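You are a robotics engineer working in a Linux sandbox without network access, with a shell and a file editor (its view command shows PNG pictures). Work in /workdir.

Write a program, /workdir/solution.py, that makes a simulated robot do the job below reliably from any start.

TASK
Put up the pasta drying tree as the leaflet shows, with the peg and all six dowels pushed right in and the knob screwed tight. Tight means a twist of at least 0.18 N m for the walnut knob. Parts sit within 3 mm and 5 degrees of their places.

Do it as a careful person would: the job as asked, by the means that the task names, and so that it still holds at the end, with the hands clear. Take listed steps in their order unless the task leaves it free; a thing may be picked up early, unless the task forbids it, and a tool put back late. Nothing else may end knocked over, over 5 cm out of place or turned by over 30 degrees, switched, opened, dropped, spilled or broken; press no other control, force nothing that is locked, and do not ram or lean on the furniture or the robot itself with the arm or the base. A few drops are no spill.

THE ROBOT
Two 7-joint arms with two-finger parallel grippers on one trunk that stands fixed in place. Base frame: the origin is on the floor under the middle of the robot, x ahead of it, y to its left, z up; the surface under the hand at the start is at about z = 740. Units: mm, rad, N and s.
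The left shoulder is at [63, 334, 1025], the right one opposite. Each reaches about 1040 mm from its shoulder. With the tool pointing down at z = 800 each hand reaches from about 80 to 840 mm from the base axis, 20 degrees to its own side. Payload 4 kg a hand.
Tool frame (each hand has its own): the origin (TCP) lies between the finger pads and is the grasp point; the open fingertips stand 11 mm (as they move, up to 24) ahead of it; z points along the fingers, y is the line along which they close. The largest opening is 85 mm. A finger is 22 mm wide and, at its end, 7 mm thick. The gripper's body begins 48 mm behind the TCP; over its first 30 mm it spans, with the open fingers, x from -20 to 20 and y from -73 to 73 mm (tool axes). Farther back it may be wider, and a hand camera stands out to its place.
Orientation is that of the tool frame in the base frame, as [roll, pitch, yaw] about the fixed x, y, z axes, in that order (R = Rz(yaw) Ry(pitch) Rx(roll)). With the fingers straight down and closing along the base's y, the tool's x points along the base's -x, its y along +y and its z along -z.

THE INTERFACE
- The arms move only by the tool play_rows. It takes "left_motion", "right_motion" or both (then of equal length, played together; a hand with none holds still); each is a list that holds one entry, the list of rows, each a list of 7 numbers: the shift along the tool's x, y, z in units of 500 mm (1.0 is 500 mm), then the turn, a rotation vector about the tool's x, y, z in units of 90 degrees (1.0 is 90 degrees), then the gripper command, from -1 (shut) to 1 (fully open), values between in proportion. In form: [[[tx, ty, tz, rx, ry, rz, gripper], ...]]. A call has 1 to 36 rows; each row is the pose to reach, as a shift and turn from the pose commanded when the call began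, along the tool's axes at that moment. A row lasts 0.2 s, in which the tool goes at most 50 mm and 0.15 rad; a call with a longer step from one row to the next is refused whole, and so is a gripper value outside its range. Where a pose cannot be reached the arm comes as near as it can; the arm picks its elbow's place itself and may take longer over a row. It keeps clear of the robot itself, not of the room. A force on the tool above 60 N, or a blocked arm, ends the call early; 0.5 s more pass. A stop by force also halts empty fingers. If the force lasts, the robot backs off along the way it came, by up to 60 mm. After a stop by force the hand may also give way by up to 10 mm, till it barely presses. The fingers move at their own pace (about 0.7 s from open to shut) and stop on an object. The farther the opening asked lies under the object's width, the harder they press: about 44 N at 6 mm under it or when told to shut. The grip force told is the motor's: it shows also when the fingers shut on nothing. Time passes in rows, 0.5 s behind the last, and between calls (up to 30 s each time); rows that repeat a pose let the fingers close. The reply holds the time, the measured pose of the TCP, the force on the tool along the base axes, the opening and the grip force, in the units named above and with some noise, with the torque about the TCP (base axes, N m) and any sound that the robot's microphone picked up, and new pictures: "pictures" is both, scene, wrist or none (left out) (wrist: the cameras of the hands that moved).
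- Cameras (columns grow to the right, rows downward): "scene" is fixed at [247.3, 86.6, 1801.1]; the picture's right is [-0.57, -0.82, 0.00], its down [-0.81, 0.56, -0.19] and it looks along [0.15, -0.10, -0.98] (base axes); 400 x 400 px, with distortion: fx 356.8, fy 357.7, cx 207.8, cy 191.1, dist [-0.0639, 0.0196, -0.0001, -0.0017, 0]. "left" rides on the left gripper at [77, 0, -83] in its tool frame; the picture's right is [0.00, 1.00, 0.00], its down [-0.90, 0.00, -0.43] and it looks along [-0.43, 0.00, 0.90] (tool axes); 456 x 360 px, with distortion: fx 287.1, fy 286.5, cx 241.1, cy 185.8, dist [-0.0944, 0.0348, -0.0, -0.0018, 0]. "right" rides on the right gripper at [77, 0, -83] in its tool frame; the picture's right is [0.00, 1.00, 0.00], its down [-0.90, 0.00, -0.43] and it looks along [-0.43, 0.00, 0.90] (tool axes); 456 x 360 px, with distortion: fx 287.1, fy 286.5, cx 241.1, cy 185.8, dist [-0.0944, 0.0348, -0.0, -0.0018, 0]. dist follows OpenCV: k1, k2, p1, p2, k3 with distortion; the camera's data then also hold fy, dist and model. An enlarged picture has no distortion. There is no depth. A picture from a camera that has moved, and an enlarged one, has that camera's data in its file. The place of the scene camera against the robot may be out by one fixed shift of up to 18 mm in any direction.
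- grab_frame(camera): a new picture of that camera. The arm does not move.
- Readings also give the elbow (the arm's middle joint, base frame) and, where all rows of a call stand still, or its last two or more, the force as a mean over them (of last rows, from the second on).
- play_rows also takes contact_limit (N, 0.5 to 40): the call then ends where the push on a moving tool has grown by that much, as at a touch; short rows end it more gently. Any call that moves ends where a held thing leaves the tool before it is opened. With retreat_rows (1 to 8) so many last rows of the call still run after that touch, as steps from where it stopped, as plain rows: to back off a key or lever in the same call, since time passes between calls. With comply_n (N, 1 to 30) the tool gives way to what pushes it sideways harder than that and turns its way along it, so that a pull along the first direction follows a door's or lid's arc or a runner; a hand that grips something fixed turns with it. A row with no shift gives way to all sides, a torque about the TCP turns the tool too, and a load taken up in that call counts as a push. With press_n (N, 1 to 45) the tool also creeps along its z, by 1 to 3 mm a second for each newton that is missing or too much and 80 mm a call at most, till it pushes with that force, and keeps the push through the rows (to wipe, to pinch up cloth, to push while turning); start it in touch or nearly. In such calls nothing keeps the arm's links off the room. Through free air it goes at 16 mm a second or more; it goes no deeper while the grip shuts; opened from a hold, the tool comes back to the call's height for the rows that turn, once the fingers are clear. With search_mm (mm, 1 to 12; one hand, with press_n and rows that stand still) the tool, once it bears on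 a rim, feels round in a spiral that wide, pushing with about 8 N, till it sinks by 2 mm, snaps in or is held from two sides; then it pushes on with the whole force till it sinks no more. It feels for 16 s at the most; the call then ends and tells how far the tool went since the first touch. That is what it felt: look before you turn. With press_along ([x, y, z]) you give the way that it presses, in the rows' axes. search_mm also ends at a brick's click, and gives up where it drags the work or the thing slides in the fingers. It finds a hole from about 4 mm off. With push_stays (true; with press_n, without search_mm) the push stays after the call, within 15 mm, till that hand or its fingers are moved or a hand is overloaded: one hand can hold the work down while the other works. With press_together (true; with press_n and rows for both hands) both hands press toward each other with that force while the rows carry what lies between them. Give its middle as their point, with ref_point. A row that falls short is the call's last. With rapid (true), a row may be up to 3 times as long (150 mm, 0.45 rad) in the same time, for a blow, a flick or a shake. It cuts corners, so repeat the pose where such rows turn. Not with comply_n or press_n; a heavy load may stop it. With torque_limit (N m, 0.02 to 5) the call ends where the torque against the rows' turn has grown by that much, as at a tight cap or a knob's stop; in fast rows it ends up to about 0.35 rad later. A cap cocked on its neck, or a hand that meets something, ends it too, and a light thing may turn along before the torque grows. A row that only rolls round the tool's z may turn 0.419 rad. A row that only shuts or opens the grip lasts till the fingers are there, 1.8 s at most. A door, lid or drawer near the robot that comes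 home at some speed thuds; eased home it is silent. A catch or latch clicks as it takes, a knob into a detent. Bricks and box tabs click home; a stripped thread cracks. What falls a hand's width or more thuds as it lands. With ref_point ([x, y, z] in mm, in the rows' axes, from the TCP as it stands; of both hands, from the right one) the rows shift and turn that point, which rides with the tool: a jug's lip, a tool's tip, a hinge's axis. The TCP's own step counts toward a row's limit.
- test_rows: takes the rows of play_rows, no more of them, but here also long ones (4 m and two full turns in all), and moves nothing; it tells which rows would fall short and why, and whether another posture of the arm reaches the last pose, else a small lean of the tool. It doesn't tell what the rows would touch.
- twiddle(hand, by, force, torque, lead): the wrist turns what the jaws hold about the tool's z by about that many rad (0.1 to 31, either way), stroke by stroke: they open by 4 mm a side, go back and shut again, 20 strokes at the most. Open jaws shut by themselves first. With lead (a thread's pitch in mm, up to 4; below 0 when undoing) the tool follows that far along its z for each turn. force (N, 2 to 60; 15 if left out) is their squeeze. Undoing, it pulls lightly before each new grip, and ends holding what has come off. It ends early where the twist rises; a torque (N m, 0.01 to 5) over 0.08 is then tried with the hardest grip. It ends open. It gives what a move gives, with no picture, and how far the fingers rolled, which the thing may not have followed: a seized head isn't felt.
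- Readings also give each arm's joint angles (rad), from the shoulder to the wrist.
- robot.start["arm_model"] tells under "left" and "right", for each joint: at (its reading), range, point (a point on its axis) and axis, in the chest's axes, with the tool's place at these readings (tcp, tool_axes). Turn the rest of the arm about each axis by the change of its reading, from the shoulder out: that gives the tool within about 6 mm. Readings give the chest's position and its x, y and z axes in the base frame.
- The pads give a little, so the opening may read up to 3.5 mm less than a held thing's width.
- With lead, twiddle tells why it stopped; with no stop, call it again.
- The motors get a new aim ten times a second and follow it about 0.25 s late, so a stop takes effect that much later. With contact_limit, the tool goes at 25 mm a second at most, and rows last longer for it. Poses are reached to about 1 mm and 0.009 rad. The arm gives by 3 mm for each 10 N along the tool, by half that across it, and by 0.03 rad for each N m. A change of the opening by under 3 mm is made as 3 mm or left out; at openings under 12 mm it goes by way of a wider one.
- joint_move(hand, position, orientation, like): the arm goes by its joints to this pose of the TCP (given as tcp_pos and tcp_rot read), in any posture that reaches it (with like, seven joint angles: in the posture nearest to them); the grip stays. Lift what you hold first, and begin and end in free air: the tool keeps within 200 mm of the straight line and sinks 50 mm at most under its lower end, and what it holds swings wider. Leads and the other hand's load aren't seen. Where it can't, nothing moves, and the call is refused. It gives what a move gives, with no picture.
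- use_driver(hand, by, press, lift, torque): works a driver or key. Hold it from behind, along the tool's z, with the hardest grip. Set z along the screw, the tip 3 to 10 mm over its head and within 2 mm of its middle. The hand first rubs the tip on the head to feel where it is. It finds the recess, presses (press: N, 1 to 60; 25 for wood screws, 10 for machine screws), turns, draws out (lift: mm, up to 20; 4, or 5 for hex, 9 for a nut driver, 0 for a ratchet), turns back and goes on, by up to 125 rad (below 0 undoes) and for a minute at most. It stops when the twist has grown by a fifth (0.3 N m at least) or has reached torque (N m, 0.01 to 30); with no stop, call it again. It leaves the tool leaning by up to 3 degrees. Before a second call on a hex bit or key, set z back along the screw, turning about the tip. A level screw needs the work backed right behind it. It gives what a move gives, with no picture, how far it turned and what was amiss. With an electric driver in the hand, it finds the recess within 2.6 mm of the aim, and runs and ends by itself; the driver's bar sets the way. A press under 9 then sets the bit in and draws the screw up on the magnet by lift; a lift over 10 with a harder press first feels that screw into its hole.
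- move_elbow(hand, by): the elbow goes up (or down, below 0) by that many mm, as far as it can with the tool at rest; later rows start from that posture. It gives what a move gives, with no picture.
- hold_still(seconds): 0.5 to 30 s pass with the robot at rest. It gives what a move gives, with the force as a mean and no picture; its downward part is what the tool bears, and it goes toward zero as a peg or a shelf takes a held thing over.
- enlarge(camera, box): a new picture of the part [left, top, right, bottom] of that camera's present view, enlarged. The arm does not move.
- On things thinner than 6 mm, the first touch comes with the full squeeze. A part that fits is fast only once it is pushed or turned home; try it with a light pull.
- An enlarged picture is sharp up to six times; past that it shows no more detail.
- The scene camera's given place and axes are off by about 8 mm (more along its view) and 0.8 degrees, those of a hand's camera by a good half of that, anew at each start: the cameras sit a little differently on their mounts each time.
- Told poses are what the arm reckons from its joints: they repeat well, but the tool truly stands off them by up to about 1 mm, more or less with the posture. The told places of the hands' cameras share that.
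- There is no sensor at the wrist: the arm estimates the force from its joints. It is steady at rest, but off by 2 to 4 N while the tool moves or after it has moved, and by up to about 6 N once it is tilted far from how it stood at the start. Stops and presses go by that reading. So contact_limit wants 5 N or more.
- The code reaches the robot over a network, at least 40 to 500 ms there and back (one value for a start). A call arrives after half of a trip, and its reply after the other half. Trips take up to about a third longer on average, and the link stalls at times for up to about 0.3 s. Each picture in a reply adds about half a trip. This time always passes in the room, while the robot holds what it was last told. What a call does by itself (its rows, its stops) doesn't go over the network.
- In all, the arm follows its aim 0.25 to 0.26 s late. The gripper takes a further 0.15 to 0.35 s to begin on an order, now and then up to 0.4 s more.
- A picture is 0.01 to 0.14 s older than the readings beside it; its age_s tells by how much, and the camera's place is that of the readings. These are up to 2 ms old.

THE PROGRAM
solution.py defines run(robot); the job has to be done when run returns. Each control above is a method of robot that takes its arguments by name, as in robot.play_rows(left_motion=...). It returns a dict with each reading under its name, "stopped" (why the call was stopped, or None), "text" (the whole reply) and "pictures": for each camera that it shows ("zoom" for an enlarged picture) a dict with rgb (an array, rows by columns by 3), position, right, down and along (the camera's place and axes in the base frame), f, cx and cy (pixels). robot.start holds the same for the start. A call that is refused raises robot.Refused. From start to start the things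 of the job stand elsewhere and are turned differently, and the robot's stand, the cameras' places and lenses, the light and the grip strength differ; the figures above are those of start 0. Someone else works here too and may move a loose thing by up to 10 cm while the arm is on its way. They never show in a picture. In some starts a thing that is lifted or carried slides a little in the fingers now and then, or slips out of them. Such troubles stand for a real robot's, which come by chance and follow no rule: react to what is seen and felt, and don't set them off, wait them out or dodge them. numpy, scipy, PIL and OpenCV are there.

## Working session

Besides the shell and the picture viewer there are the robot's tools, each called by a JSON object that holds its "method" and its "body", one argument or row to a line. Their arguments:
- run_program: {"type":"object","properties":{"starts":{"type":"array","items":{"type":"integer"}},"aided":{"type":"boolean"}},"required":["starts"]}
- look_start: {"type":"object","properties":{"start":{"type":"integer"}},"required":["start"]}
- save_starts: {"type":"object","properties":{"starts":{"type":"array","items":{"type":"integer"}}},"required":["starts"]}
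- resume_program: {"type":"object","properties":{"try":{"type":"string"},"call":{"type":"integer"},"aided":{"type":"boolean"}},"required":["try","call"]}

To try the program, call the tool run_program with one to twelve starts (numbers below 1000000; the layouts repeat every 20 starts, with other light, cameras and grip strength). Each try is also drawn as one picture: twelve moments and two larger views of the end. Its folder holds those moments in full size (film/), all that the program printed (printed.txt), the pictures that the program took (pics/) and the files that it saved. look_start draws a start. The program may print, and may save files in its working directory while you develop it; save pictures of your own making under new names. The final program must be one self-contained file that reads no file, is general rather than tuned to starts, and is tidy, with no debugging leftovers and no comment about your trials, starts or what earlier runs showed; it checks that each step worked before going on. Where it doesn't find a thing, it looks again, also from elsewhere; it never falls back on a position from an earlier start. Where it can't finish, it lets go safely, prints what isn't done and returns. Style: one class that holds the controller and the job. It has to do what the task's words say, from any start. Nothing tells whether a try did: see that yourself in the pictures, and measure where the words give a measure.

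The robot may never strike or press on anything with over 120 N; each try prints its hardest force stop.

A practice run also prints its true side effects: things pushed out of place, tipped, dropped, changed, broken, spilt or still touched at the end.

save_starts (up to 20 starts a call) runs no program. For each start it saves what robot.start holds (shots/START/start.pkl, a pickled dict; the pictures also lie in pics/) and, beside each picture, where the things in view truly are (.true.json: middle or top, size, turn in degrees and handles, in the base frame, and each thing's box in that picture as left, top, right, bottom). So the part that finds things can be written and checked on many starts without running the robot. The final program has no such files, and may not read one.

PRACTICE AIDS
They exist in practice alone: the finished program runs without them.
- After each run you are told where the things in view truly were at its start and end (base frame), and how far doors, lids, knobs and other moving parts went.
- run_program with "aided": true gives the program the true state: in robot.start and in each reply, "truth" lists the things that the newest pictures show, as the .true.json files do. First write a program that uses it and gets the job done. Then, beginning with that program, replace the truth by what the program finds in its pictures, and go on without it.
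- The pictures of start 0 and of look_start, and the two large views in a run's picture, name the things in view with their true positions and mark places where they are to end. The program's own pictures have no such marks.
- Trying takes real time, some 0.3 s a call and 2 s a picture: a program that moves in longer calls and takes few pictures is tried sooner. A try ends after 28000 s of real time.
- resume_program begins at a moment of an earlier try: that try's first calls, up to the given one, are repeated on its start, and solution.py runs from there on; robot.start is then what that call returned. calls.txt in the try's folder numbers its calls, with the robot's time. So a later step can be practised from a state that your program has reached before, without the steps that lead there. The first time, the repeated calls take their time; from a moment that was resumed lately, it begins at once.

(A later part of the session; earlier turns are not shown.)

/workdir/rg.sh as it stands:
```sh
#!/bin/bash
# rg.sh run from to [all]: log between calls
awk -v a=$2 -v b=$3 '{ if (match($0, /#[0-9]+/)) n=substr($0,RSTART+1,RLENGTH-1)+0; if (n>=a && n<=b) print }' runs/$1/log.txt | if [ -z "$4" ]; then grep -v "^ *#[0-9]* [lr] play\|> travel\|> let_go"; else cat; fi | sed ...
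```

```bash
cd /workdir && ./rg.sh 039_start33 232 290 all | cut -c1-200 | head -80; ./rg.sh 039_start43 20 66 all | cut -c1-200 | head -60
```

```text
fit #232 head True score 0.67 at [ 725.2 -140.6  753. ] moved [-3.4 -2.7  0. ] rot [  0.1   0.1 173.7]
fit #232 head True score 0.66 at [ 725.2 -140.6  753. ] moved [-0. -0. -0.] rot [-0.  0.  0.]
#233 r play [724.4, -140.8, 811.1] F[0.1, 0.2, -0.6] T[0.17, -0.13, -0.06] op 77.9/0 
#234 r play [725.5, -140.6, 765.8] F[0.3, -1.0, -0.6] T[0.19, -0.2, 0.02] op 77.9/0 {'contact_limit': 8.0}
fit #236 head True score 0.72 at [ 724.9 -140.8  753.1] moved [-0.2 -0.1  0.1] rot [ 0.1 -0.2 -0.1]
#237 r play [725.5, -140.4, 766.1] F[0.1, -1.1, -0.9] T[0.2, -0.21, 0.01] op 58.0/35 
#238 r play [725.2, -140.1, 795.2] F[-0.5, -1.6, -1.8] T[0.48, -0.25, -0.13] op 58.0/34 
> travel(right, [ 488.5  100.  1042.8]) #238
#240 r join [641.5, -43.9, 960.1] F[-0.1, -0.2, -0.4] T[0.01, -0.22, -0.08] op 0.0/29 {'like': [0.51, 0.51, -0.66, 0.77, 0.33, 1.93, 2.58], 'got': [0.
!! the head has left the fingers
Mishap: the head has left the fingers. #240
> take_stock() #240
> free_hands() #240
> travel(left, [ 290.  420. 1130.]) #240
#241 r play [640.6, -44.0, 989.7] F[-0.1, -0.8, -0.1] T[0.22, -0.21, -0.15] op 0.0/28 
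> travel(right, [ 290. -440. 1130.]) #241
> find_tree() #243
#244 r play [289.5, -440.3, 1130.0] F[0.7, -0.5, 0.2] T[-0.01, 0.12, -0.25] op 84.8/0 
> travel(right, [ 500.  -20. 1110.]) #244
> travel(right, [ 450.  -60. 1110.]) #247
> travel(right, [ 290. -440. 1130.]) #252
> survey() #253
> search(left, ..) #253
#254 l play [290.3, 420.0, 1130.2] F[-2.0, -0.8, 2.5] T[0.25, -0.2, -0.03] op 85.1/0 
> travel(left, [ 480.  330. 1110.]) #254
seen #257 {'dowel 1': [547.0, 407.0, 761.0], 'dowel 2': [558.0, 339.0, 761.0], 'dowel 3': [529.0, 507.0, 761.0], 'dowel 4': [541.0, 440.0, 761.0], 'do
> study(left, ..) #257
> travel(left, [ 540.  230. 1110.]) #257
seen #260 {}
> study(left, ..) #260
> travel(left, [ 290.  420. 1130.]) #260
> search(right, ..) #261
#262 r play [290.1, -439.8, 1130.0] F[0.4, 0.2, -0.6] T[0.13, 0.03, -0.18] op 84.8/0 
> travel(right, [ 390. -170. 1110.]) #262
seen #265 {}
> study(right, ..) #265
> travel(right, [ 540. -170. 1110.]) #265
seen #268 {'head': [664.0, -48.0, 769.0], 'knob': [631.0, -194.0, 754.0]}
> study(right, ..) #268
#269 r play [539.5, -169.8, 1110.2] F[-1.3, -0.4, -1.1] T[0.12, -0.42, -0.16] op 84.8/0 
> travel(right, [630.4  -5.9 931.7]) #269
#271 r play [630.3, -6.7, 932.2] F[-0.7, -0.3, -0.4] T[0.01, -0.24, -0.05] op 84.8/0 
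#274 r play [629.7, -96.4, 932.4] F[-0.8, 0.1, -0.6] T[-0.06, -0.2, -0.14] op 84.8/0 
#277 r play [678.5, -51.0, 944.6] F[-1.1, 0.5, -1.1] T[0.09, -0.36, -0.11] op 84.8/0 
settled #279 head score 0.66 at [661.2 -50.5 768.9] axis [-0.29 -0.96 -0.  ]
> travel(right, [ 290. -440. 1130.]) #279
> search(left, ..) #280
> travel(left, [ 290.  420. 1130.]) #280
> search(right, ..) #280
> travel(right, [ 290. -440. 1130.]) #280
> fit_head() #280
> relay(right, head, ..) #280
> travel(left, [ 290.  420. 1130.]) #280
> carry(right, head, .., ..) #280
> pick(right, head, .., ..) #280
#281 r play [289.9, -440.2, 1129.4] F[-0.2, 0.7, 0.2] T[0.04, -0.1, -0.12] op 84.8/0 
> travel(right, [658.3 -60.  838.8]) #281
fit #284 head True score 0.69 at [661.2 -50.3 769. ] moved [0.  0.2 0.2] rot [ 0.1  0.1 -0.1]
fit #284 head True score 0.69 at [661.2 -50.3 769. ] moved [-0.  0.  0.] rot [0. 0. 0.]
!! refused 1.0470588235294116 is not a number from -1 to 1
#284 r play [658.2, -60.2, 838.7] F[-1.9, -0.9, -0.4] T[0.09, -0.21, -0.26] op 84.8/0 
Error Refused('1.0470588235294116 is not a number from -1 to 1') [('play', 669), ('_o', 1809), ('order', 642), ('call', 67), ('_answer', 53)]
Mishap: 1.0470588235294116 is not a number from -1 to 1. #284
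> take_stock() #284
> free_hands() #284
#285 r play [658.2, -60.2, 838.6] F[-2.0, -1.0, -0.4] T[0.09, -0.21, -0.27] op 84.8/0 
#286 r play [658.0, -59.9, 823.6] F[-1.4, -1.3, 0.5] T[0.04, -0.23, -0.12] op 84.8/0 {'contact_limit': 25.0}
> travel(left, [ 290.  420. 1130.]) #286
#287 r play [658.2, -59.5, 1110.2] F[-0.7, -0.7, 0.2] T[0.15, -0.26, -0.16] op 84.8/0 
> travel(right, [ 290. -440. 1130.]) #287
> find_tree() #288
#289 r play [290.1, -440.5, 1129.8] F[0.3, -0.3, 0.1] T[0.04, -0.1, -0.03] op 84.8/0 
> travel(right, [ 500.  -20. 1110.]) #289
seen #20 {'post': [699.0, -188.0, 751.0]}
> study(right, ..) #20
> travel(right, [ 290. -440. 1130.]) #20
> search(left, ..) #21
> travel(left, [ 290.  420. 1130.]) #21
> search(right, ..) #21
> travel(right, [ 290. -440. 1130.]) #21
> fit_foot() #21
> calibrate(right) #21
> travel(right, [368.8  39.2 887.5]) #21
foot #24 True 0.81 [432.38  50.19 737.79] -60.4
> travel(right, [412.  106.6 885.2]) #24
foot #27 True 0.77 [429.62  46.2  737.64] -60.5
> travel(right, [368.4  23.7 882.4]) #27
foot #31 True 0.92 [428.52  49.97 735.77] -60.9
> travel(right, [447.2  17.1 891.8]) #31
foot #35 True 0.84 [427.17  53.85 737.07] -60.2
mount [ 2.05 -0.36 -4.17] [ 0.25 -0.37  0.08] foot [428.62  50.1  740.  ] -0.7
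> set_foot() #35
> carry(right, foot, .., ..) #35
> pick(right, foot, .., ..) #35
#36 r play [446.9, 17.5, 892.0] F[0.9, -1.0, -1.3] T[0.1, 0.14, -0.25] op 51.2/0 
> travel(right, [428.6  50.1 868.2]) #36
fit #39 foot True score 0.90 at [428.9  50.4 766. ] moved [ 0.3  0.2 -0. ] rot [-0.1 -0.1 -0.5]
fit #39 foot True score 0.91 at [428.9  50.4 766. ] moved [ 0. -0. -0.] rot [-0.  -0.  -0.1]
#40 r play [428.7, 51.0, 852.8] F[1.1, -0.5, -0.5] T[-0.21, 0.14, -0.33] op 51.2/0 
#41 r play [428.7, 50.4, 807.9] F[0.7, -1.1, -0.5] T[-0.05, 0.04, -0.37] op 51.2/0 {'contact_limit': 8.0}
fit #43 foot True score 0.89 at [428.5  50.3 765.9] moved [-0.4 -0.  -0.1] rot [-0.   0.1  0.1]
#44 r play [428.8, 50.4, 808.2] F[0.8, -1.2, -0.6] T[0.24, -0.04, -0.14] op 30.7/38 
#45 r play [429.4, 50.8, 838.1] F[-0.2, 0.0, -15.7] T[0.15, -0.01, -0.25] op 30.7/38 
> put_down(right, [425. -25. 740.]) #45
> travel(right, [425.1 -25.3 833.3]) #45
#47 r play [424.3, -25.7, 820.2] F[0.5, -0.7, -14.9] T[0.06, 0.14, -0.23] op 30.7/38 
#48 r play [425.9, -25.3, 808.7] F[0.3, -0.9, -14.0] T[0.1, 0.33, -0.1] op 30.7/38 {'contact_limit': 10.0}
> let_go(right) #48
#49 r play [425.8, -25.3, 807.3] F[0.8, -0.1, -1.5] T[-0.02, 0.21, -0.32] op 46.7/0 
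#50 r play [425.6, -25.8, 853.9] F[0.3, -0.7, -1.1] T[-0.06, 0.18, -0.25] op 46.7/0 
> travel(right, [ 290. -440. 1130.]) #50
> calibrate(left) #51
> travel(left, [366.8 -15.7 888.9]) #51
foot #54 True 0.84 [422.97 -22.86 744.26] -64.7
> travel(left, [403.5 -79.2 892.8]) #54
foot #57 True 0.8 [423.97 -27.31 744.66] -64.6
> travel(left, [362.   -3.7 889.7]) #57
foot #61 False 0.17 [434.23 -43.05 743.  ] -30.0
!! the foot is not where it was seen
Mishap: the foot is not where it was seen. #61
> take_stock() #61
> free_hands() #61
#62 l play [361.1, -3.2, 1110.1] F[1.1, -1.8, 0.6] T[0.32, 0.02, 0.12] op 85.1/0 
> travel(left, [ 290.  420. 1130.]) #62
> travel(right, [ 290. -440. 1130.]) #63
> survey() #63
> search(left, ..) #63
#64 l play [289.8, 420.1, 1130.1] F[2.6, -1.2, -2.6] T[0.15, 0.22, 0.0] op 85.1/0 
> travel(left, [ 480.  330. 1110.]) #64
```

```bash
cd /workdir && ls && wc -l src/*.py && cat src/a_geom.py
```

```text
build.py
d1.py
d2.py
d3.py
d4.py
d5.py
d6.py
d7.py
d8.py
d_a.txt
d_b.txt
dims.py
dry.py
dry2.py
dry3.py
dry4.py
dry5.py
dry_023.txt
dry_033.txt
dry_034.txt
dryall.sh
e1.py
e10.py
e11.py
e12.py
e13.py
e2.py
e3.py
e4.py
e5.py
e6.py
e7.py
e8.py
e9.py
ed.py
fail_0_knob_4.pkl
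fail_10_head_3.pkl
fail_15_peg_2.pkl
fail_15_post_1.pkl
fail_16_dowel_10.pkl
fail_16_post_1.pkl
fail_4_dowel_8.pkl
fail_6_knob_4.pkl
fd.py
he7.pkl
ik2.py
kin.py
layouts.txt
lg.sh
mont.py
p.py
pe.py
pics
pre.sh
pre_0_4.pkl
pre_10_3.pkl
pre_15_1.pkl
pre_15_2.pkl
pre_16_1.pkl
pre_16_10.pkl
pre_4_8.pkl
pre_6_4.pkl
probe2.py
probe_base.py
q1.py
rg.sh
runs
sc.py
shots
solution.py
sq.sh
src
src_bak_019
src_bak_022
src_bak_025
src_bak_030
src_bak_033
src_bak_036
st.py
start0
t1.py
t10.py
t11.py
t12.py
t13.py
t14.py
t15.py
t16.py
t2.py
t3.py
t35.py
t36.py
t37.py
t38.py
t4.py
t5.py
t6.py
t7.py
t8.py
t9.py
v1.py
view
views.py
vis.py
   570 src/a_geom.py
  1203 src/b_job.py
   128 src/debug.py
  1901 total
"""Puts up the pasta drying tree: post, peg, head, knob and six dowels, in the leaflet's order.

Poses are 4 x 4 matrices in the base frame; lengths are in mm. Parts are found by colour and then
measured by fitting the edges of their models to enlarged pictures of the hand cameras.
"""
from itertools import islice, product
from types import SimpleNamespace as Record

import cv2
import numpy as np
from scipy.optimize import least_squares
from scipy.spatial import cKDTree
from scipy.spatial.distance import cdist
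from scipy.spatial.transform import Rotation

# ---------------------------------------------------------------- poses

EYE = np.eye(4)
UP = np.array([0.0, 0.0, 1.0])
COMPASS = np.array([[1, 0, 0], [0, 1, 0], [-1, 0, 0], [0, -1, 0]])
norm = np.linalg.norm
inv = np.linalg.inv


def rotation(vector):
    return cv2.Rodrigues(np.asarray(vector, float))[0]


def rotvec(matrix):
    return Rotation.from_matrix(matrix[:3, :3]).as_rotvec()


def frame(origin=(0, 0, 0), axes=EYE):
    pose = np.eye(4)
    pose[:3, :3], pose[:3, 3] = axes[:3, :3], origin
    return pose


def shift(x=0.0, y=0.0, z=0.0):
    return frame((x, y, z))


def turn(axis, degrees):
    return frame(axes=rotation(np.eye(3)["xyz".index(axis)] * np.radians(degrees)))


def twist(six):
    return frame(six[:3], rotation(six[3:6]))


def moved(pose, points):
    return np.asarray(points, float) @ pose[:3, :3].T + pose[:3, 3]


def facing(heading, tilt=0.0):
    """Tool axes: fingers down, leaning towards the heading by tilt, with the camera behind them."""
    return turn("z", heading) @ turn("y", 180 - tilt)


def bearing(vector):
    return np.degrees(np.arctan2(vector[1], vector[0]))


def wrapped(degrees, period=360):
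    return (degrees + period / 2) % period - period / 2


def gap(a, b):
    """Distance (mm) and angle (degrees) between two poses."""
    return norm(a[:3, 3] - b[:3, 3]), np.degrees(norm(rotvec(inv(a) @ b)))


def between(a, b, share):
    return frame(a[:3, 3] + share * (b[:3, 3] - a[:3, 3]), a[:3, :3] @ rotation(share * rotvec(inv(a) @ b)))


# ---------------------------------------------------------------- shapes


def solid(sides, profile, at=EYE, hole=False, rings=None):
    """A prism (or, with no sides, a turned body) along z. The profile lists (z, radius to the surface);
    rings are the profile's corners that show as sharp edges."""
    z, r = np.array(profile, float).T
    return Record(sides=sides, z=z, r=r, at=at, back=inv(at), hole=hole,
                  rings=range(len(z)) if rings is None else rings)


def block(low, high, at=EYE):
    low, high = np.array(low, float), np.array(high, float)
    return solid(4, [(-1, 1), (1, 1)], at @ frame((low + high) / 2, np.diag((high - low) / 2)))


def placed(shape, pose):
    return [solid(s.sides, np.c_[s.z, s.r], pose @ s.at, s.hole, s.rings) for s in shape]


ACROSS = turn("y", 90)
FOOT = [solid(0, [(0, 80), (23.9, 80), (25.8, 78.1)], rings=[1]),
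        solid(0, [(25.8, 27), (27.2, 27)], rings=[]),
        solid(6, [(25.8, 15.5), (66, 15.5)], rings=[1]),
        solid(6, [(26, 11.25), (64, 11.25), (66, 13.25), (67, 13.25)], hole=True, rings=[1, 2]),
        solid(4, [(-17, 4.8), (-15.5, 4.8), (-14, 3.4), (14, 3.4), (15.5, 4.8), (17, 4.8)],
              shift(z=47) @ ACROSS, hole=True, rings=[1, 4])]
POST = [solid(6, [(0, 9.5), (1.5, 11), (189.4, 11), (190, 10.4)]),
        solid(6, [(190, 7), (214, 7), (215.5, 5.5)]),
        solid(0, [(215.5, 2.8), (228, 2.8)], rings=[]),
        solid(4, [(-12, 4.5), (-11, 4.5), (-10.2, 3.7), (10.2, 3.7), (11, 4.5), (12, 4.5)],
              shift(z=21) @ ACROSS, hole=True, rings=[1, 2, 3, 4])]
PEG = [solid(4, [(-22, 6.8), (-20.8, 8), (-0.5, 8), (0, 7.5)], rings=[0, 1, 2]),
       solid(4, [(0, 3.25), (38.7, 3.25), (40, 1.95)], rings=[1, 2])]
HEAD = [solid(6, [(0, 27.8), (1.2, 29), (24.8, 29), (26, 27.8)]),
        solid(6, [(-1, 8.75), (0, 8.75), (1.5, 7.25), (24.5, 7.25), (26, 8.75), (27, 8.75)],
              hole=True, rings=[1, 2, 3, 4])]
HEAD += [solid(0, [(11, 5.1), (27.8, 5.1), (29, 6.35), (30, 6.35)], shift(z=13) @ turn("z", 60 * k) @ ACROSS,
               hole=True, rings=[1, 2]) for k in range(6)]
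KNOB = [solid(0, [(0, 11.6), (4, 11.6), (8.9, 14.95), (23, 14.95), (26.5, 13.6), (29, 10.2)], rings=[0]),
        solid(0, [(-1, 3), (0, 3), (12, 3)], hole=True, rings=[1])]
DOWEL = [solid(0, [(-75, 4), (-74, 5), (74, 5), (75, 4)], rings=[])]
REST = [block((-56, -105, 0), (56, 105, 4))] + [block((x, -105, 4), (x + 12, 105, 21)) for x in (-56, 44)]


def within(body, points, skin):
    local = moved(body.back, points)
    if body.sides:
        angle = np.arange(body.sides // 2) * 2 * np.pi / body.sides
        radius = np.abs(local[..., :2] @ np.array([np.cos(angle), np.sin(angle)])).max(-1)
    else:
        radius = np.hypot(local[..., 0], local[..., 1])
    z = local[..., 2]
    return (z > body.z[0] + skin) & (z < body.z[-1] - skin) & (radius < np.interp(z, body.z, body.r) - skin)


def inside(shape, points):
    found = np.any([within(s, points, 0.06) for s in shape if not s.hole], 0)
    for body in shape:
        if body.hole and found.any():
            found[found] = ~within(body, points[found], -0.02)
    return found


def corners(body, count=96):
    """The body's rings of corners, as an array (rings, corners, 3)."""
    n = body.sides or count
    angle = (np.arange(n) + 0.5) * 2 * np.pi / n
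    ring = np.c_[np.cos(angle), np.sin(angle), 0 * angle] / np.cos(np.pi / n) ** (1 if body.sides else 0.5)
    return moved(body.at, ring * body.r[:, None, None] + UP * body.z[:, None, None])


def extent(shape):
    return np.vstack([corners(s, 16).reshape(-1, 3) for s in shape if not s.hole])


def spaced(starts, ends, step):
    """Evenly spaced points on a set of segments, with their directions."""
    length = norm(ends - starts, axis=1)
    total = np.cumsum(length)
    along = np.arange(step / 2, total[-1], step)
    k = np.searchsorted(total, along)
    direction = (ends - starts)[k] / length[k, None]
    return ends[k] - direction * (total[k] - along)[:, None], direction


def outline(shape, camera, step):
    """Points and directions on all edges of a placed shape that the camera could see."""
    starts, ends = [], []
    for body in shape:
        rings = corners(body)
        loops = [rings[k] for k in body.rings]
        if body.sides and not body.hole:
            starts.append(rings[:-1].reshape(-1, 3))
            ends.append(rings[1:].reshape(-1, 3))
        elif not body.hole:
            points = rings.reshape(-1, 3)
            local = moved(inv(camera), points)
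            flat = 1000 * local[:, :2] / np.maximum(local[:, 2:], 5)
            loops.append(points[cv2.convexHull(flat.astype(np.float32), returnPoints=False)[:, 0]])
        starts += loops
        ends += [np.roll(loop, 1, 0) for loop in loops]
    return spaced(np.vstack(starts), np.vstack(ends), step)


def surface(shape, step=7.0):
    """A cloud of points on the outside of a placed shape."""
    cloud = []
    for body in shape:
        if not body.hole:
            rings = corners(body, 48)
            rings = np.concatenate([0 * rings[:1] + rings[0].mean(0), rings, 0 * rings[:1] + rings[-1].mean(0)])
            for a, b in zip(rings[:-1], rings[1:]):
                for share in np.linspace(0, 1, int(norm(b - a, axis=1).max() / step) + 2):
                    loop = a + share * (b - a)
                    cloud.append(spaced(loop, np.roll(loop, 1, 0), step)[0])
    return np.vstack(cloud)


# ---------------------------------------------------------------- the robot's own shape

SIDE = {"left": 1, "right": -1}
JOINT_SIGNS = {"left": np.array([-1, 1, 1, 1, 1, 1, 1]), "right": np.array([1, 1, -1, 1, -1, 1, -1])}
JOINT_RANGE = np.array([3.054, 2.199, 3.054, 2.53, 3.054, 2.042, 3.054])
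UPPER_ARM, FOREARM, HAND = 420.8, 314.3, 309.5


def shoulder(hand):
    return np.array([60.0, 335.0 * SIDE[hand], 1025.0])


def forward(hand, joints):
    """The tool's pose, the elbow and the wrist at these joint angles."""
    angle, axes, points = joints * JOINT_SIGNS[hand], np.eye(3), [shoulder(hand)]
    for k, length in enumerate((UPPER_ARM, FOREARM, HAND)):
        axes = axes @ rotation((0, 0, angle[2 * k])) @ rotation((0, angle[2 * k + 1], 0))
        points.append(points[-1] + length * axes[:, 2])
    return frame(points[3], axes @ rotation((0, 0, angle[6] + np.pi))), points[1], points[2]


def inverse(hand, pose, swivel):
    """The joint angles that give a tool pose with the elbow swung outwards by swivel degrees, with the wrist
    bent either way, and the elbow's place."""
    span = pose[:3, 3] - HAND * pose[:3, 2] - shoulder(hand)
    reach = norm(span)
    if not 250 < reach < UPPER_ARM + FOREARM - 4:
        return []
    line = span / reach
    along = (UPPER_ARM ** 2 - FOREARM ** 2 + reach ** 2) / (2 * reach)
    rise = rotation(-line * SIDE[hand] * np.radians(swivel)) @ (UP - line * line[2])
    elbow = along * line + np.sqrt(UPPER_ARM ** 2 - along ** 2) * rise / norm(rise)
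    angles, axes = [], np.eye(3)
    for link in (elbow, span - elbow, pose[:3, 2]):
        x, y, z = axes.T @ link
        angles += [np.arctan2(y, x), np.arctan2(np.hypot(x, y), z)]
        axes = axes @ rotation((0, 0, angles[-2])) @ rotation((0, angles[-1], 0))
    joints = np.r_[angles, np.radians(bearing(-axes.T @ pose[:3, 0]))] * JOINT_SIGNS[hand]
    flipped = wrapped(joints * [1, 1, 1, 1, 1, -1, 1] + [0, 0, 0, 0, np.pi, 0, np.pi], 2 * np.pi)
    return [(option, shoulder(hand) + elbow) for option in (joints, flipped)]


def stages(hand, start, goal):
    """Splits a move of the joints into stages, in each of which the tool keeps near a straight line."""
    track = np.array([forward(hand, joints)[0][:3, 3] for joints in np.linspace(start, goal, 15)])
    if norm(track - np.linspace(track[0], track[-1], 15), axis=1).max() < 170:
        return [goal]
    return stages(hand, start, (start + goal) / 2) + stages(hand, (start + goal) / 2, goal)


def fingertip(opening):
    """How far the fingertips stand ahead of the TCP."""
    return np.sqrt(57.15 ** 2 - (opening / 2 - 5.1) ** 2) - 32.0


def fingers(opening):
    """Blocks round the fingers and their links, in the tool frame."""
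    y, tip = opening / 2, fingertip(opening)
    lean = np.degrees(np.arcsin((y - 5.1) / 57.15))
    one = [block((-11.8, y, tip - 39), (11.8, y + 8.5, tip + 0.8)),
           block((-14.5, y + 2, tip - 56), (14.5, y + 15, tip - 16)),
           block((-14.5, y + 8, tip - 62), (14.5, y + 34, tip - 40)),
           block((-20.5, -7, -60), (20.5, 7, 7), shift(0, y + 7.6, tip - 44) @ turn("x", -lean)),
           block((-14.5, y + 20, -75), (14.5, 56 + y / 2, tip - 45))]
    return one + placed(one, turn("z", 180))


def hand_balls(opening):
    """Balls (x, y, z, radius) round the hand, in the tool frame."""
    y, tip = opening / 2, fingertip(opening)
    half = [(x, y + 4, tip - z, 5.5) for x in (-6, 6) for z in (5.5, 14)]
    half += [(x, y + 7.5, tip - z, 8) for x in (-6, 6) for z in (23, 34)]
    half += [(x, y + 8, tip - 46, 10) for x in (-11, 11)]
    half += [(0, y + 21, tip - 53, 15), (0, 42 + y / 4, -56, 19), (0, 20, -68, 22), (60, 25, -145, 27)]
    middle = [(0, 0, z, 42) for z in range(-115, -290, -32)]
    middle += [(-40, 0, -88, 21), (-40, 0, -108, 21), (85, 0, -95, 24), (55, 0, -112, 15)]
    return np.vstack([half, np.array(half) * [1, -1, 1, 1], middle])


def ball_chain(a, b, radius):
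    count = int(norm(np.subtract(b, a)) / radius) + 2
    return np.c_[np.linspace(a, b, count), np.full(count, float(radius))]


# ---------------------------------------------------------------- pictures

WIDTH, HEIGHT = 456, 360
RAY_STEPS = np.r_[0.0, 0.3 * 1.25 ** np.arange(20), np.arange(26, 190, 5)]


def pixels(view, points):
    local = moved(inv(view.camera), points)
    return local[..., :2] / np.maximum(local[..., 2:], 5) * view.f + view.centre


def on_level(view, uv, z):
    """Where the rays through these pixels meet the level z."""
    flat = (np.asarray(uv, float) - view.centre) / view.f
    rays = np.concatenate([flat, np.ones_like(flat[..., :1])], -1) @ view.camera[:3, :3].T
    return view.camera[:3, 3] + rays * (z - view.camera[2, 3]) / np.minimum(rays[..., 2:], -0.05)


def silhouette(view, shape):
    mask = np.zeros((HEIGHT, WIDTH), np.uint8)
    for body in shape:
        if not body.hole:
            uv = np.clip(pixels(view, corners(body, 24).reshape(-1, 3)), -5000, 5000)
            cv2.fillConvexPoly(mask, cv2.convexHull(uv.round().astype(np.int32)), 1)
    return mask


def drawn(view, shape):
    """The mask of a placed shape in a picture, but for what the fingers hide."""
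    return (silhouette(view, shape) > 0) & ~view.blind


def grown(mask, size):
    return cv2.dilate(mask.astype(np.uint8), cv2.getStructuringElement(cv2.MORPH_ELLIPSE, (size, size))) > 0


def tones(rgb):
    """Redness, yellowness and lightness of each pixel, on a log scale."""
    log = np.log(cv2.GaussianBlur(rgb.astype(np.float32), (0, 0), 1.0) + 6)
    return np.dstack([log[..., 0] - log[..., 1], log[..., 1] - log[..., 2], log[..., 1]])


def material(view, name, strictness=0):
    """The mask of a material in a picture, told by its colour against that of the table."""
    red, yellow, light = np.moveaxis(view.tones, 2, 0)
    if name == "walnut":
        mask = (red > 0.07 + 0.025 * strictness) & (yellow < 0.6 * red) & (light < 0.4)
    elif name == "marble":
        mask = (light > 0.42 + 0.1 * strictness) & (red < 0.13) & (yellow < 0.17)
    elif name == "table":
        mask = (abs(red) < 0.07) & (abs(yellow) < 0.09) & (light < 0.42)
    else:
        mask = (red > 0.11) & (yellow > 0.17) & (yellow > 0.6 * red)
        if name == "beech":
            mask &= light - 3 * red > -0.6 + 0.17 * strictness
    return mask & ~view.blind


def blobs(view, mask, level):
    """The patches of a mask, with their holes filled, measured as if they lay at this level."""
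    mask = cv2.morphologyEx(mask.astype(np.uint8), cv2.MORPH_OPEN, np.ones((2, 2), np.uint8), anchor=(0, 0))
    mask = cv2.morphologyEx(mask, cv2.MORPH_CLOSE, np.ones((3, 3), np.uint8))
    rim = grown(np.pad(view.blind[1:-1, 1:-1], 1, constant_values=True), 5)
    found = []
    for contour in cv2.findContours(mask, cv2.RETR_EXTERNAL, cv2.CHAIN_APPROX_NONE)[0]:
        if len(contour) >= 16:
            uv = contour[:, 0]
            edge = on_level(view, uv, level)[:, :2].astype(np.float32)
            m = cv2.moments(edge)
            if m["m00"] > 120:
                size = cv2.minAreaRect(edge)[1]
                patch = cv2.drawContours(np.zeros_like(mask), [contour], 0, 1, -1) > 0
                found.append(Record(middle=np.array([m["m10"] / m["m00"], m["m01"] / m["m00"], level]),
                                    heading=np.degrees(np.arctan2(2 * m["mu11"], m["mu20"] - m["mu02"]) / 2),
                                    length=max(size), width=min(size), uv=uv, edge=edge, patch=patch,
                                    whole=not rim[uv[:, 1], uv[:, 0]].any()))
    return found


def strands(view, mask, level):
    """The patches of a mask, where those of dowels that touch or cross are told apart."""
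    found = []
    for blob in blobs(view, mask, level):
        if blob.width < 16 or not 130 < blob.length < 400:
            found.append(blob)
            continue
        first, last = np.nonzero(np.triu(abs(cdist(blob.edge, blob.edge) - 150) < 9))
        lines = np.linspace(blob.uv[first], blob.uv[last], 40).round().astype(int)
        radius = 5 * view.f / moved(inv(view.camera), blob.middle)[2]
        depth = np.minimum(cv2.distanceTransform((mask & blob.patch).astype(np.uint8), cv2.DIST_L2, 5), radius)
        while len(first):
            values = depth[lines[..., 1], lines[..., 0]] / radius
            best = values.mean(0).argmax()
            if values[:, best].mean() < 0.55:
                break
            patch = cv2.line(np.zeros(mask.shape, np.uint8), *lines[[1, -2], best].tolist(), 1, round(2 * radius))
            found += blobs(view, patch, level)
            depth[patch > 0] = 0
    return found


def lumps(view, mask, level):
    """The patches of a mask, and the pieces of those that show a round part with another beside it."""
    found = []
    for blob in blobs(view, mask, level):
        found.append(blob)
        _, radius, _, centre = cv2.minMaxLoc(cv2.distanceTransform(blob.patch.astype(np.uint8), cv2.DIST_L2, 5))
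        core = cv2.circle(np.zeros(mask.shape, np.uint8), centre, round(1.2 * radius), 1, -1) > 0
        beside = [piece for piece in blobs(view, blob.patch & ~core, level) if piece.patch.sum() > 0.6 * radius ** 2]
        if beside and radius > 13 * view.f / moved(inv(view.camera), blob.middle)[2]:
            found += beside + blobs(view, blob.patch & core, level)
    return found


def disc(view, mask, level, radius):
    """The middle of the disc at this level that the mask fills best, with the least of it round about."""
    x, y = np.mgrid[150:900:4, -600:600:4]
    uv = pixels(view, np.dstack([x, y, 0 * x + level])).astype(np.float32)
    plan = cv2.remap(mask.astype(np.float32), uv[..., 0], uv[..., 1], cv2.INTER_NEAREST)
    out = 4 * np.hypot(*np.mgrid[-30:31, -30:31]) - radius
    best = cv2.filter2D(plan, -1, (out < 0) - 1.5 * ((out > 4) & (out < 36))).argmax()
    return np.array([x.flat[best], y.flat[best], level])


def edge_peaks(view, uv, normals, reach):
    """Offsets along the normals, and strengths (0 to 1), of the colour edges near these pixels."""
    offsets = np.arange(-reach - 2, reach + 2.01, 0.5)
    tangents = normals[:, ::-1] * [1, -1]
    grid = (uv[:, None, None] + normals[:, None, None] * offsets[:, None, None]
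            + tangents[:, None, None] * np.array([-2, 0, 2])[:, None]).reshape(len(uv), -1, 2).astype(np.float32)
    colours = cv2.remap(view.smooth, grid[..., 0], grid[..., 1], cv2.INTER_CUBIC, borderMode=cv2.BORDER_REPLICATE)
    colours = colours.reshape(len(uv), len(offsets), 3, 3).mean(2)
    slope = norm(colours[:, 2:] - colours[:, :-2], axis=2)
    before, here, after = slope[:, :-2], slope[:, 1:-1], slope[:, 2:]
    strength = np.where((here > before) & (here >= after), here, 0)
    place = offsets[2:-2] + 0.25 * (before - after) / np.minimum(before - 2 * here + after, -1e-6)
    best = np.argsort(-strength, 1)[:, :3 + int(reach / 5)]
    strength = np.take_along_axis(strength, best, 1)
    return np.take_along_axis(place, best, 1), strength ** 2 / (strength ** 2 + 16)


def seen_edges(view, shape, others):
    """The visible edge points of a placed shape, their pixels and their normals in the picture."""
    eye = view.camera[:3, 3]
    depth = norm(extent(shape) - eye, axis=1).mean()
    points, directions = outline(shape, view.camera, 4 * depth / view.f)
    uv = pixels(view, points)
    keep = ((uv > 5) & (uv < [WIDTH - 6, HEIGHT - 6])).all(1)
    for blocker in [shape, view.fingers, *others]:
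        rays = (eye - points[keep]) / norm(eye - points[keep], axis=1)[:, None]
        keep[keep] = ~inside(blocker, points[keep, None] + rays[:, None] * RAY_STEPS[:, None]).any(1)
    tangents = pixels(view, points[keep] + 0.1 * directions[keep]) - uv[keep]
    return points[keep], uv[keep], tangents[:, ::-1] * [1, -1] / (norm(tangents, axis=1)[:, None] + 1e-9)


def fit(shape, views, start, spread, pivot, others=()):
    """Refines the pose of a shape from its edges. spread gives the doubt in the start pose, as shifts and
    turns in the frame pivot. The score is the share of the model's visible edges that the pictures confirm;
    it is low too if they fail to confirm the few edges that fix the shape along its axis."""
    spread, x = np.array(spread, float), np.zeros(6)
    draws = np.random.default_rng(0).normal(size=(400, 6)) * np.linspace(0, 1.3, 400)[:, None]

    def change(x):
        return pivot @ twist(x * spread) @ inv(pivot)

    def matches(delta, blur):
        error = offset - (delta @ slopes.T)[..., None]
        return strength * np.exp(-0.5 * (error / blur) ** 2)

    def settle(delta, blurs):
        for blur in blurs:
            weights = matches(delta, blur)
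            rows, best = np.arange(len(weights)), weights.argmax(1)
            weighted = slopes.T * weights[rows, best] / (8 * blur ** 2)
            delta = np.linalg.solve(weighted @ slopes + np.eye(6), weighted @ offset[rows, best] - x)
        return delta

    for stage in range(3):
        slopes, samples = [], []
        for view in views:
            points, uv, normals = seen_edges(view, placed(shape, change(x) @ start), others)
            if len(points):
                nudged = [pixels(view, moved(change(x + 1e-3 * d) @ inv(change(x)), points)) for d in np.eye(6)]
                slopes.append(1e3 * ((np.array(nudged) - uv) * normals).sum(2).T)
                samples.append((view, uv, normals))
        if sum(map(len, slopes)) < 20:
            return Record(pose=start, score=0.0, support=-1e3)
        slopes = np.vstack(slopes)
        reach = np.clip(2.5 * np.percentile(norm(slopes, axis=1), 80), 5, 60) if stage == 0 else 5
        offset, strength = (np.vstack(a) for a in zip(*[edge_peaks(*s, reach) for s in samples]))
        if stage == 0:
            order = np.argsort(-matches(draws, reach / 8).max(2).sum(1))[:6]
            tries = [settle(d, np.geomspace(max(reach / 6, 1.5), 1, 14)) for d in draws[order]]
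            delta = max(tries, key=lambda d: matches(d, 1.0).max(1).sum() - 2 * d @ d)
        else:
            delta = settle(np.zeros(6), np.geomspace(2.0 / stage, 0.7, 10))
        x = x + delta
    agreement = matches(delta, 0.8).max(1)
    endwise = (slopes[:, :3] / spread[:3] @ pivot[:3, :3].T @ start[:3, 2]) ** 2
    score = min(agreement.mean(), 0.15 + (agreement @ endwise + 1) / (endwise.sum() + 1))
    return Record(pose=change(x) @ start, score=score, support=(score - 0.4) * len(agreement))


def centroid(mask):
    m = cv2.moments(mask.astype(np.uint8))
    return np.array([m["m10"], m["m01"]]) / max(m["m00"], 1)


def guesses(view, blob, part, lies, floor):
    """The ways that a part could lie on a floor to make this patch, with their overlaps, the best first."""
    found, middle = [], centroid(blob.patch)
    for lie in lies:
        level = floor + moved(lie, part.middle)[2]
        spot = on_level(view, middle, level)
        for heading in part.headings:
            pose = shift(*spot[:2], floor) @ turn("z", blob.heading + heading) @ lie
            pose = frame(spot - on_level(view, centroid(drawn(view, placed(part.shape, pose))), level)) @ pose
            mask = drawn(view, placed(part.shape, pose))
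            found.append(Record(pose=pose, overlap=(mask & blob.patch).sum() / (mask | blob.patch).sum()))
    return sorted(found, key=lambda guess: -guess.overlap)


# ---------------------------------------------------------------- the parts

TABLE = 740.0
FLIP = turn("x", 180)
SIXTHS = [turn("z", 60 * k) for k in range(6)]
HALVES = SIXTHS[::3]
SLIDES = [shift(z=z) for z in (0, -5, 5, -10, 10, -15, 15)]


def grip(at, heading, tilt, width, beyond, toll=0):
    """The tool's pose on a part, with the fingertips standing `beyond` past the origin of `at`.
    A grip with a toll is taken only where the others are awkward."""
    return Record(pose=at @ facing(heading, tilt) @ shift(z=beyond - fingertip(width)), width=width, toll=toll)


def prod(point, heading, tilt, opening):
    """The tool's pose that sets the foremost edge of the leaning fingertips on a point."""
    return grip(frame(point), heading, tilt, opening, 0).pose @ shift(x=11 * np.sign(tilt))


def part(shape, colour, middle, length, width, lies, headings, grips=(), spare=(), lead=EYE, depth=0.0, twins=(EYE,),
         doubles=(EYE,)):
    """length and width bound its patch in a picture. lies are the pitches and rolls at which it comes to rest:
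    the first is the usual one, the others follow a fall; headings are those worth trying. grips suit its joint,
    spare ones only move it. lead is the frame of the end that goes in first, and depth how far it goes in.
    twins are turns that leave it as it is, and doubles are moves that change its picture but little."""
    cloud = surface(shape, 5.0)
    skin = cloud[np.unique((cloud // 14).astype(int), axis=0, return_index=True)[1]]
    lies = [turn("y", pitch) @ turn("z", roll) @ shift(z=-middle) for pitch, roll in lies]
    return Record(shape=shape, colour=colour, middle=np.array([0, 0, middle]), length=length, width=width,
                  lies=[shift(z=-moved(lie, extent(shape))[:, 2].min()) @ lie for lie in lies], headings=headings,
                  grips=grips, spare=[*grips, *spare], lead=lead, depth=depth, twins=twins, doubles=doubles,
                  cloud=cKDTree(cloud), skin=skin)


SIDEWAYS = inv(ACROSS)
EITHER_WAY, ANY_WAY = (0, 180), range(0, 360, 25)
PARTS = {
    "foot": part(FOOT, "marble", 26, (145, 195), (135, 185), [(0, 0)], [0],
                 [grip(s @ shift(z=44), 90, 0, 31, 0) for s in SIXTHS]),
    "post": part(POST, "beech", 114, (185, 260), (16, 45), [(90, 0), (82, 0), (98, 0)], EITHER_WAY,
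                 [grip(s @ shift(z=95) @ SIDEWAYS, 0, tilt, 25.4, 2.4, toll)
                  for s in SIXTHS for tilt, toll in ((-45, 0), (-33, 2), (-54, 4), (-20, 4))],
                 [grip(s @ shift(z=z) @ SIDEWAYS, heading, tilt, 25.4, 4, abs(z - 105) / 20)
                  for s in SIXTHS for z in (105, 55, 155) for heading in EITHER_WAY for tilt in (0, -25)], FLIP, 40,
                 doubles=[end @ slide @ s for end in (EYE, shift(z=190) @ FLIP)
                          for slide in SLIDES for s in SIXTHS[:3]]),
    "peg": part(PEG, "walnut", 9, (40, 85), (12, 36), [(90, 0), (65, 0), (115, 0)], EITHER_WAY,
                [grip(SIDEWAYS @ shift(-11, 0, -1), 0, 30, 16, 0)],
                [grip(SIDEWAYS @ shift(x=x), heading, tilt, width, beyond, toll)
                 for x, width, toll in ((-9, 16, 0), (28, 6.5, 4)) for heading in EITHER_WAY
                 for tilt, beyond in ((0, 5), (-25, 1.5), (25, 1.5))], shift(z=40), 40),
    "head": part(HEAD, "walnut", 13, (58, 100), (50, 85), [(0, 0), (90, 0), (22, 0), (22, 20), (22, 40)], ANY_WAY,
                 [grip(shift(z=6), 90, 0, 58, 0)],
                 [grip(shift(z=13), 90, -30, 58, 3.5, 1),
                  *(grip(shift(z=13), 0, tilt, 67, 3.5, 3) for tilt in (-90, -45, 0, 45, 90))],
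                 FLIP, 25.5, [s @ flip for s in SIXTHS for flip in (EYE, shift(z=26) @ FLIP)],
                 [turn("z", angle) for angle in (0, 15, 30, 45)]),
    "knob": part(KNOB, "walnut", 14, (25, 55), (22, 42), [(0, 0), (90, 0), (135, 0), (180, 0)], ANY_WAY,
                 [grip(shift(z=6), 0, 0, 30, 0)],
                 [grip(shift(z=15), 0, tilt, 30, 5.5, 1) for tilt in range(-165, 181, 15)], FLIP, 12, SIXTHS),
    "dowel": part(DOWEL, "beech", 0, (130, 175), (5, 19), [(90, 0), (82, 0), (98, 0)], [0],
                  [grip(SIDEWAYS @ shift(x=-x), 180, -tilt, 10, beyond, toll)
                   for x, tilt, beyond, toll in ((19, 40, 8.5, 0), (21, 35, 8.5, 0), (21, 28, -1, 5))],
                  [grip(SIDEWAYS @ shift(x=x), 0, tilt, 10, beyond, abs(x) / 30)
                   for x in (0, -35, 35, -66, 66) for tilt, beyond in ((0, 3.5), (-14, 1.5), (-28, -1), (-42, -3))],
                  shift(z=75), 19, [EYE, FLIP], SLIDES),
    "rest": part(REST, "wood", 10, (190, 245), (105, 185), [(0, 0)], [90]),
}
```

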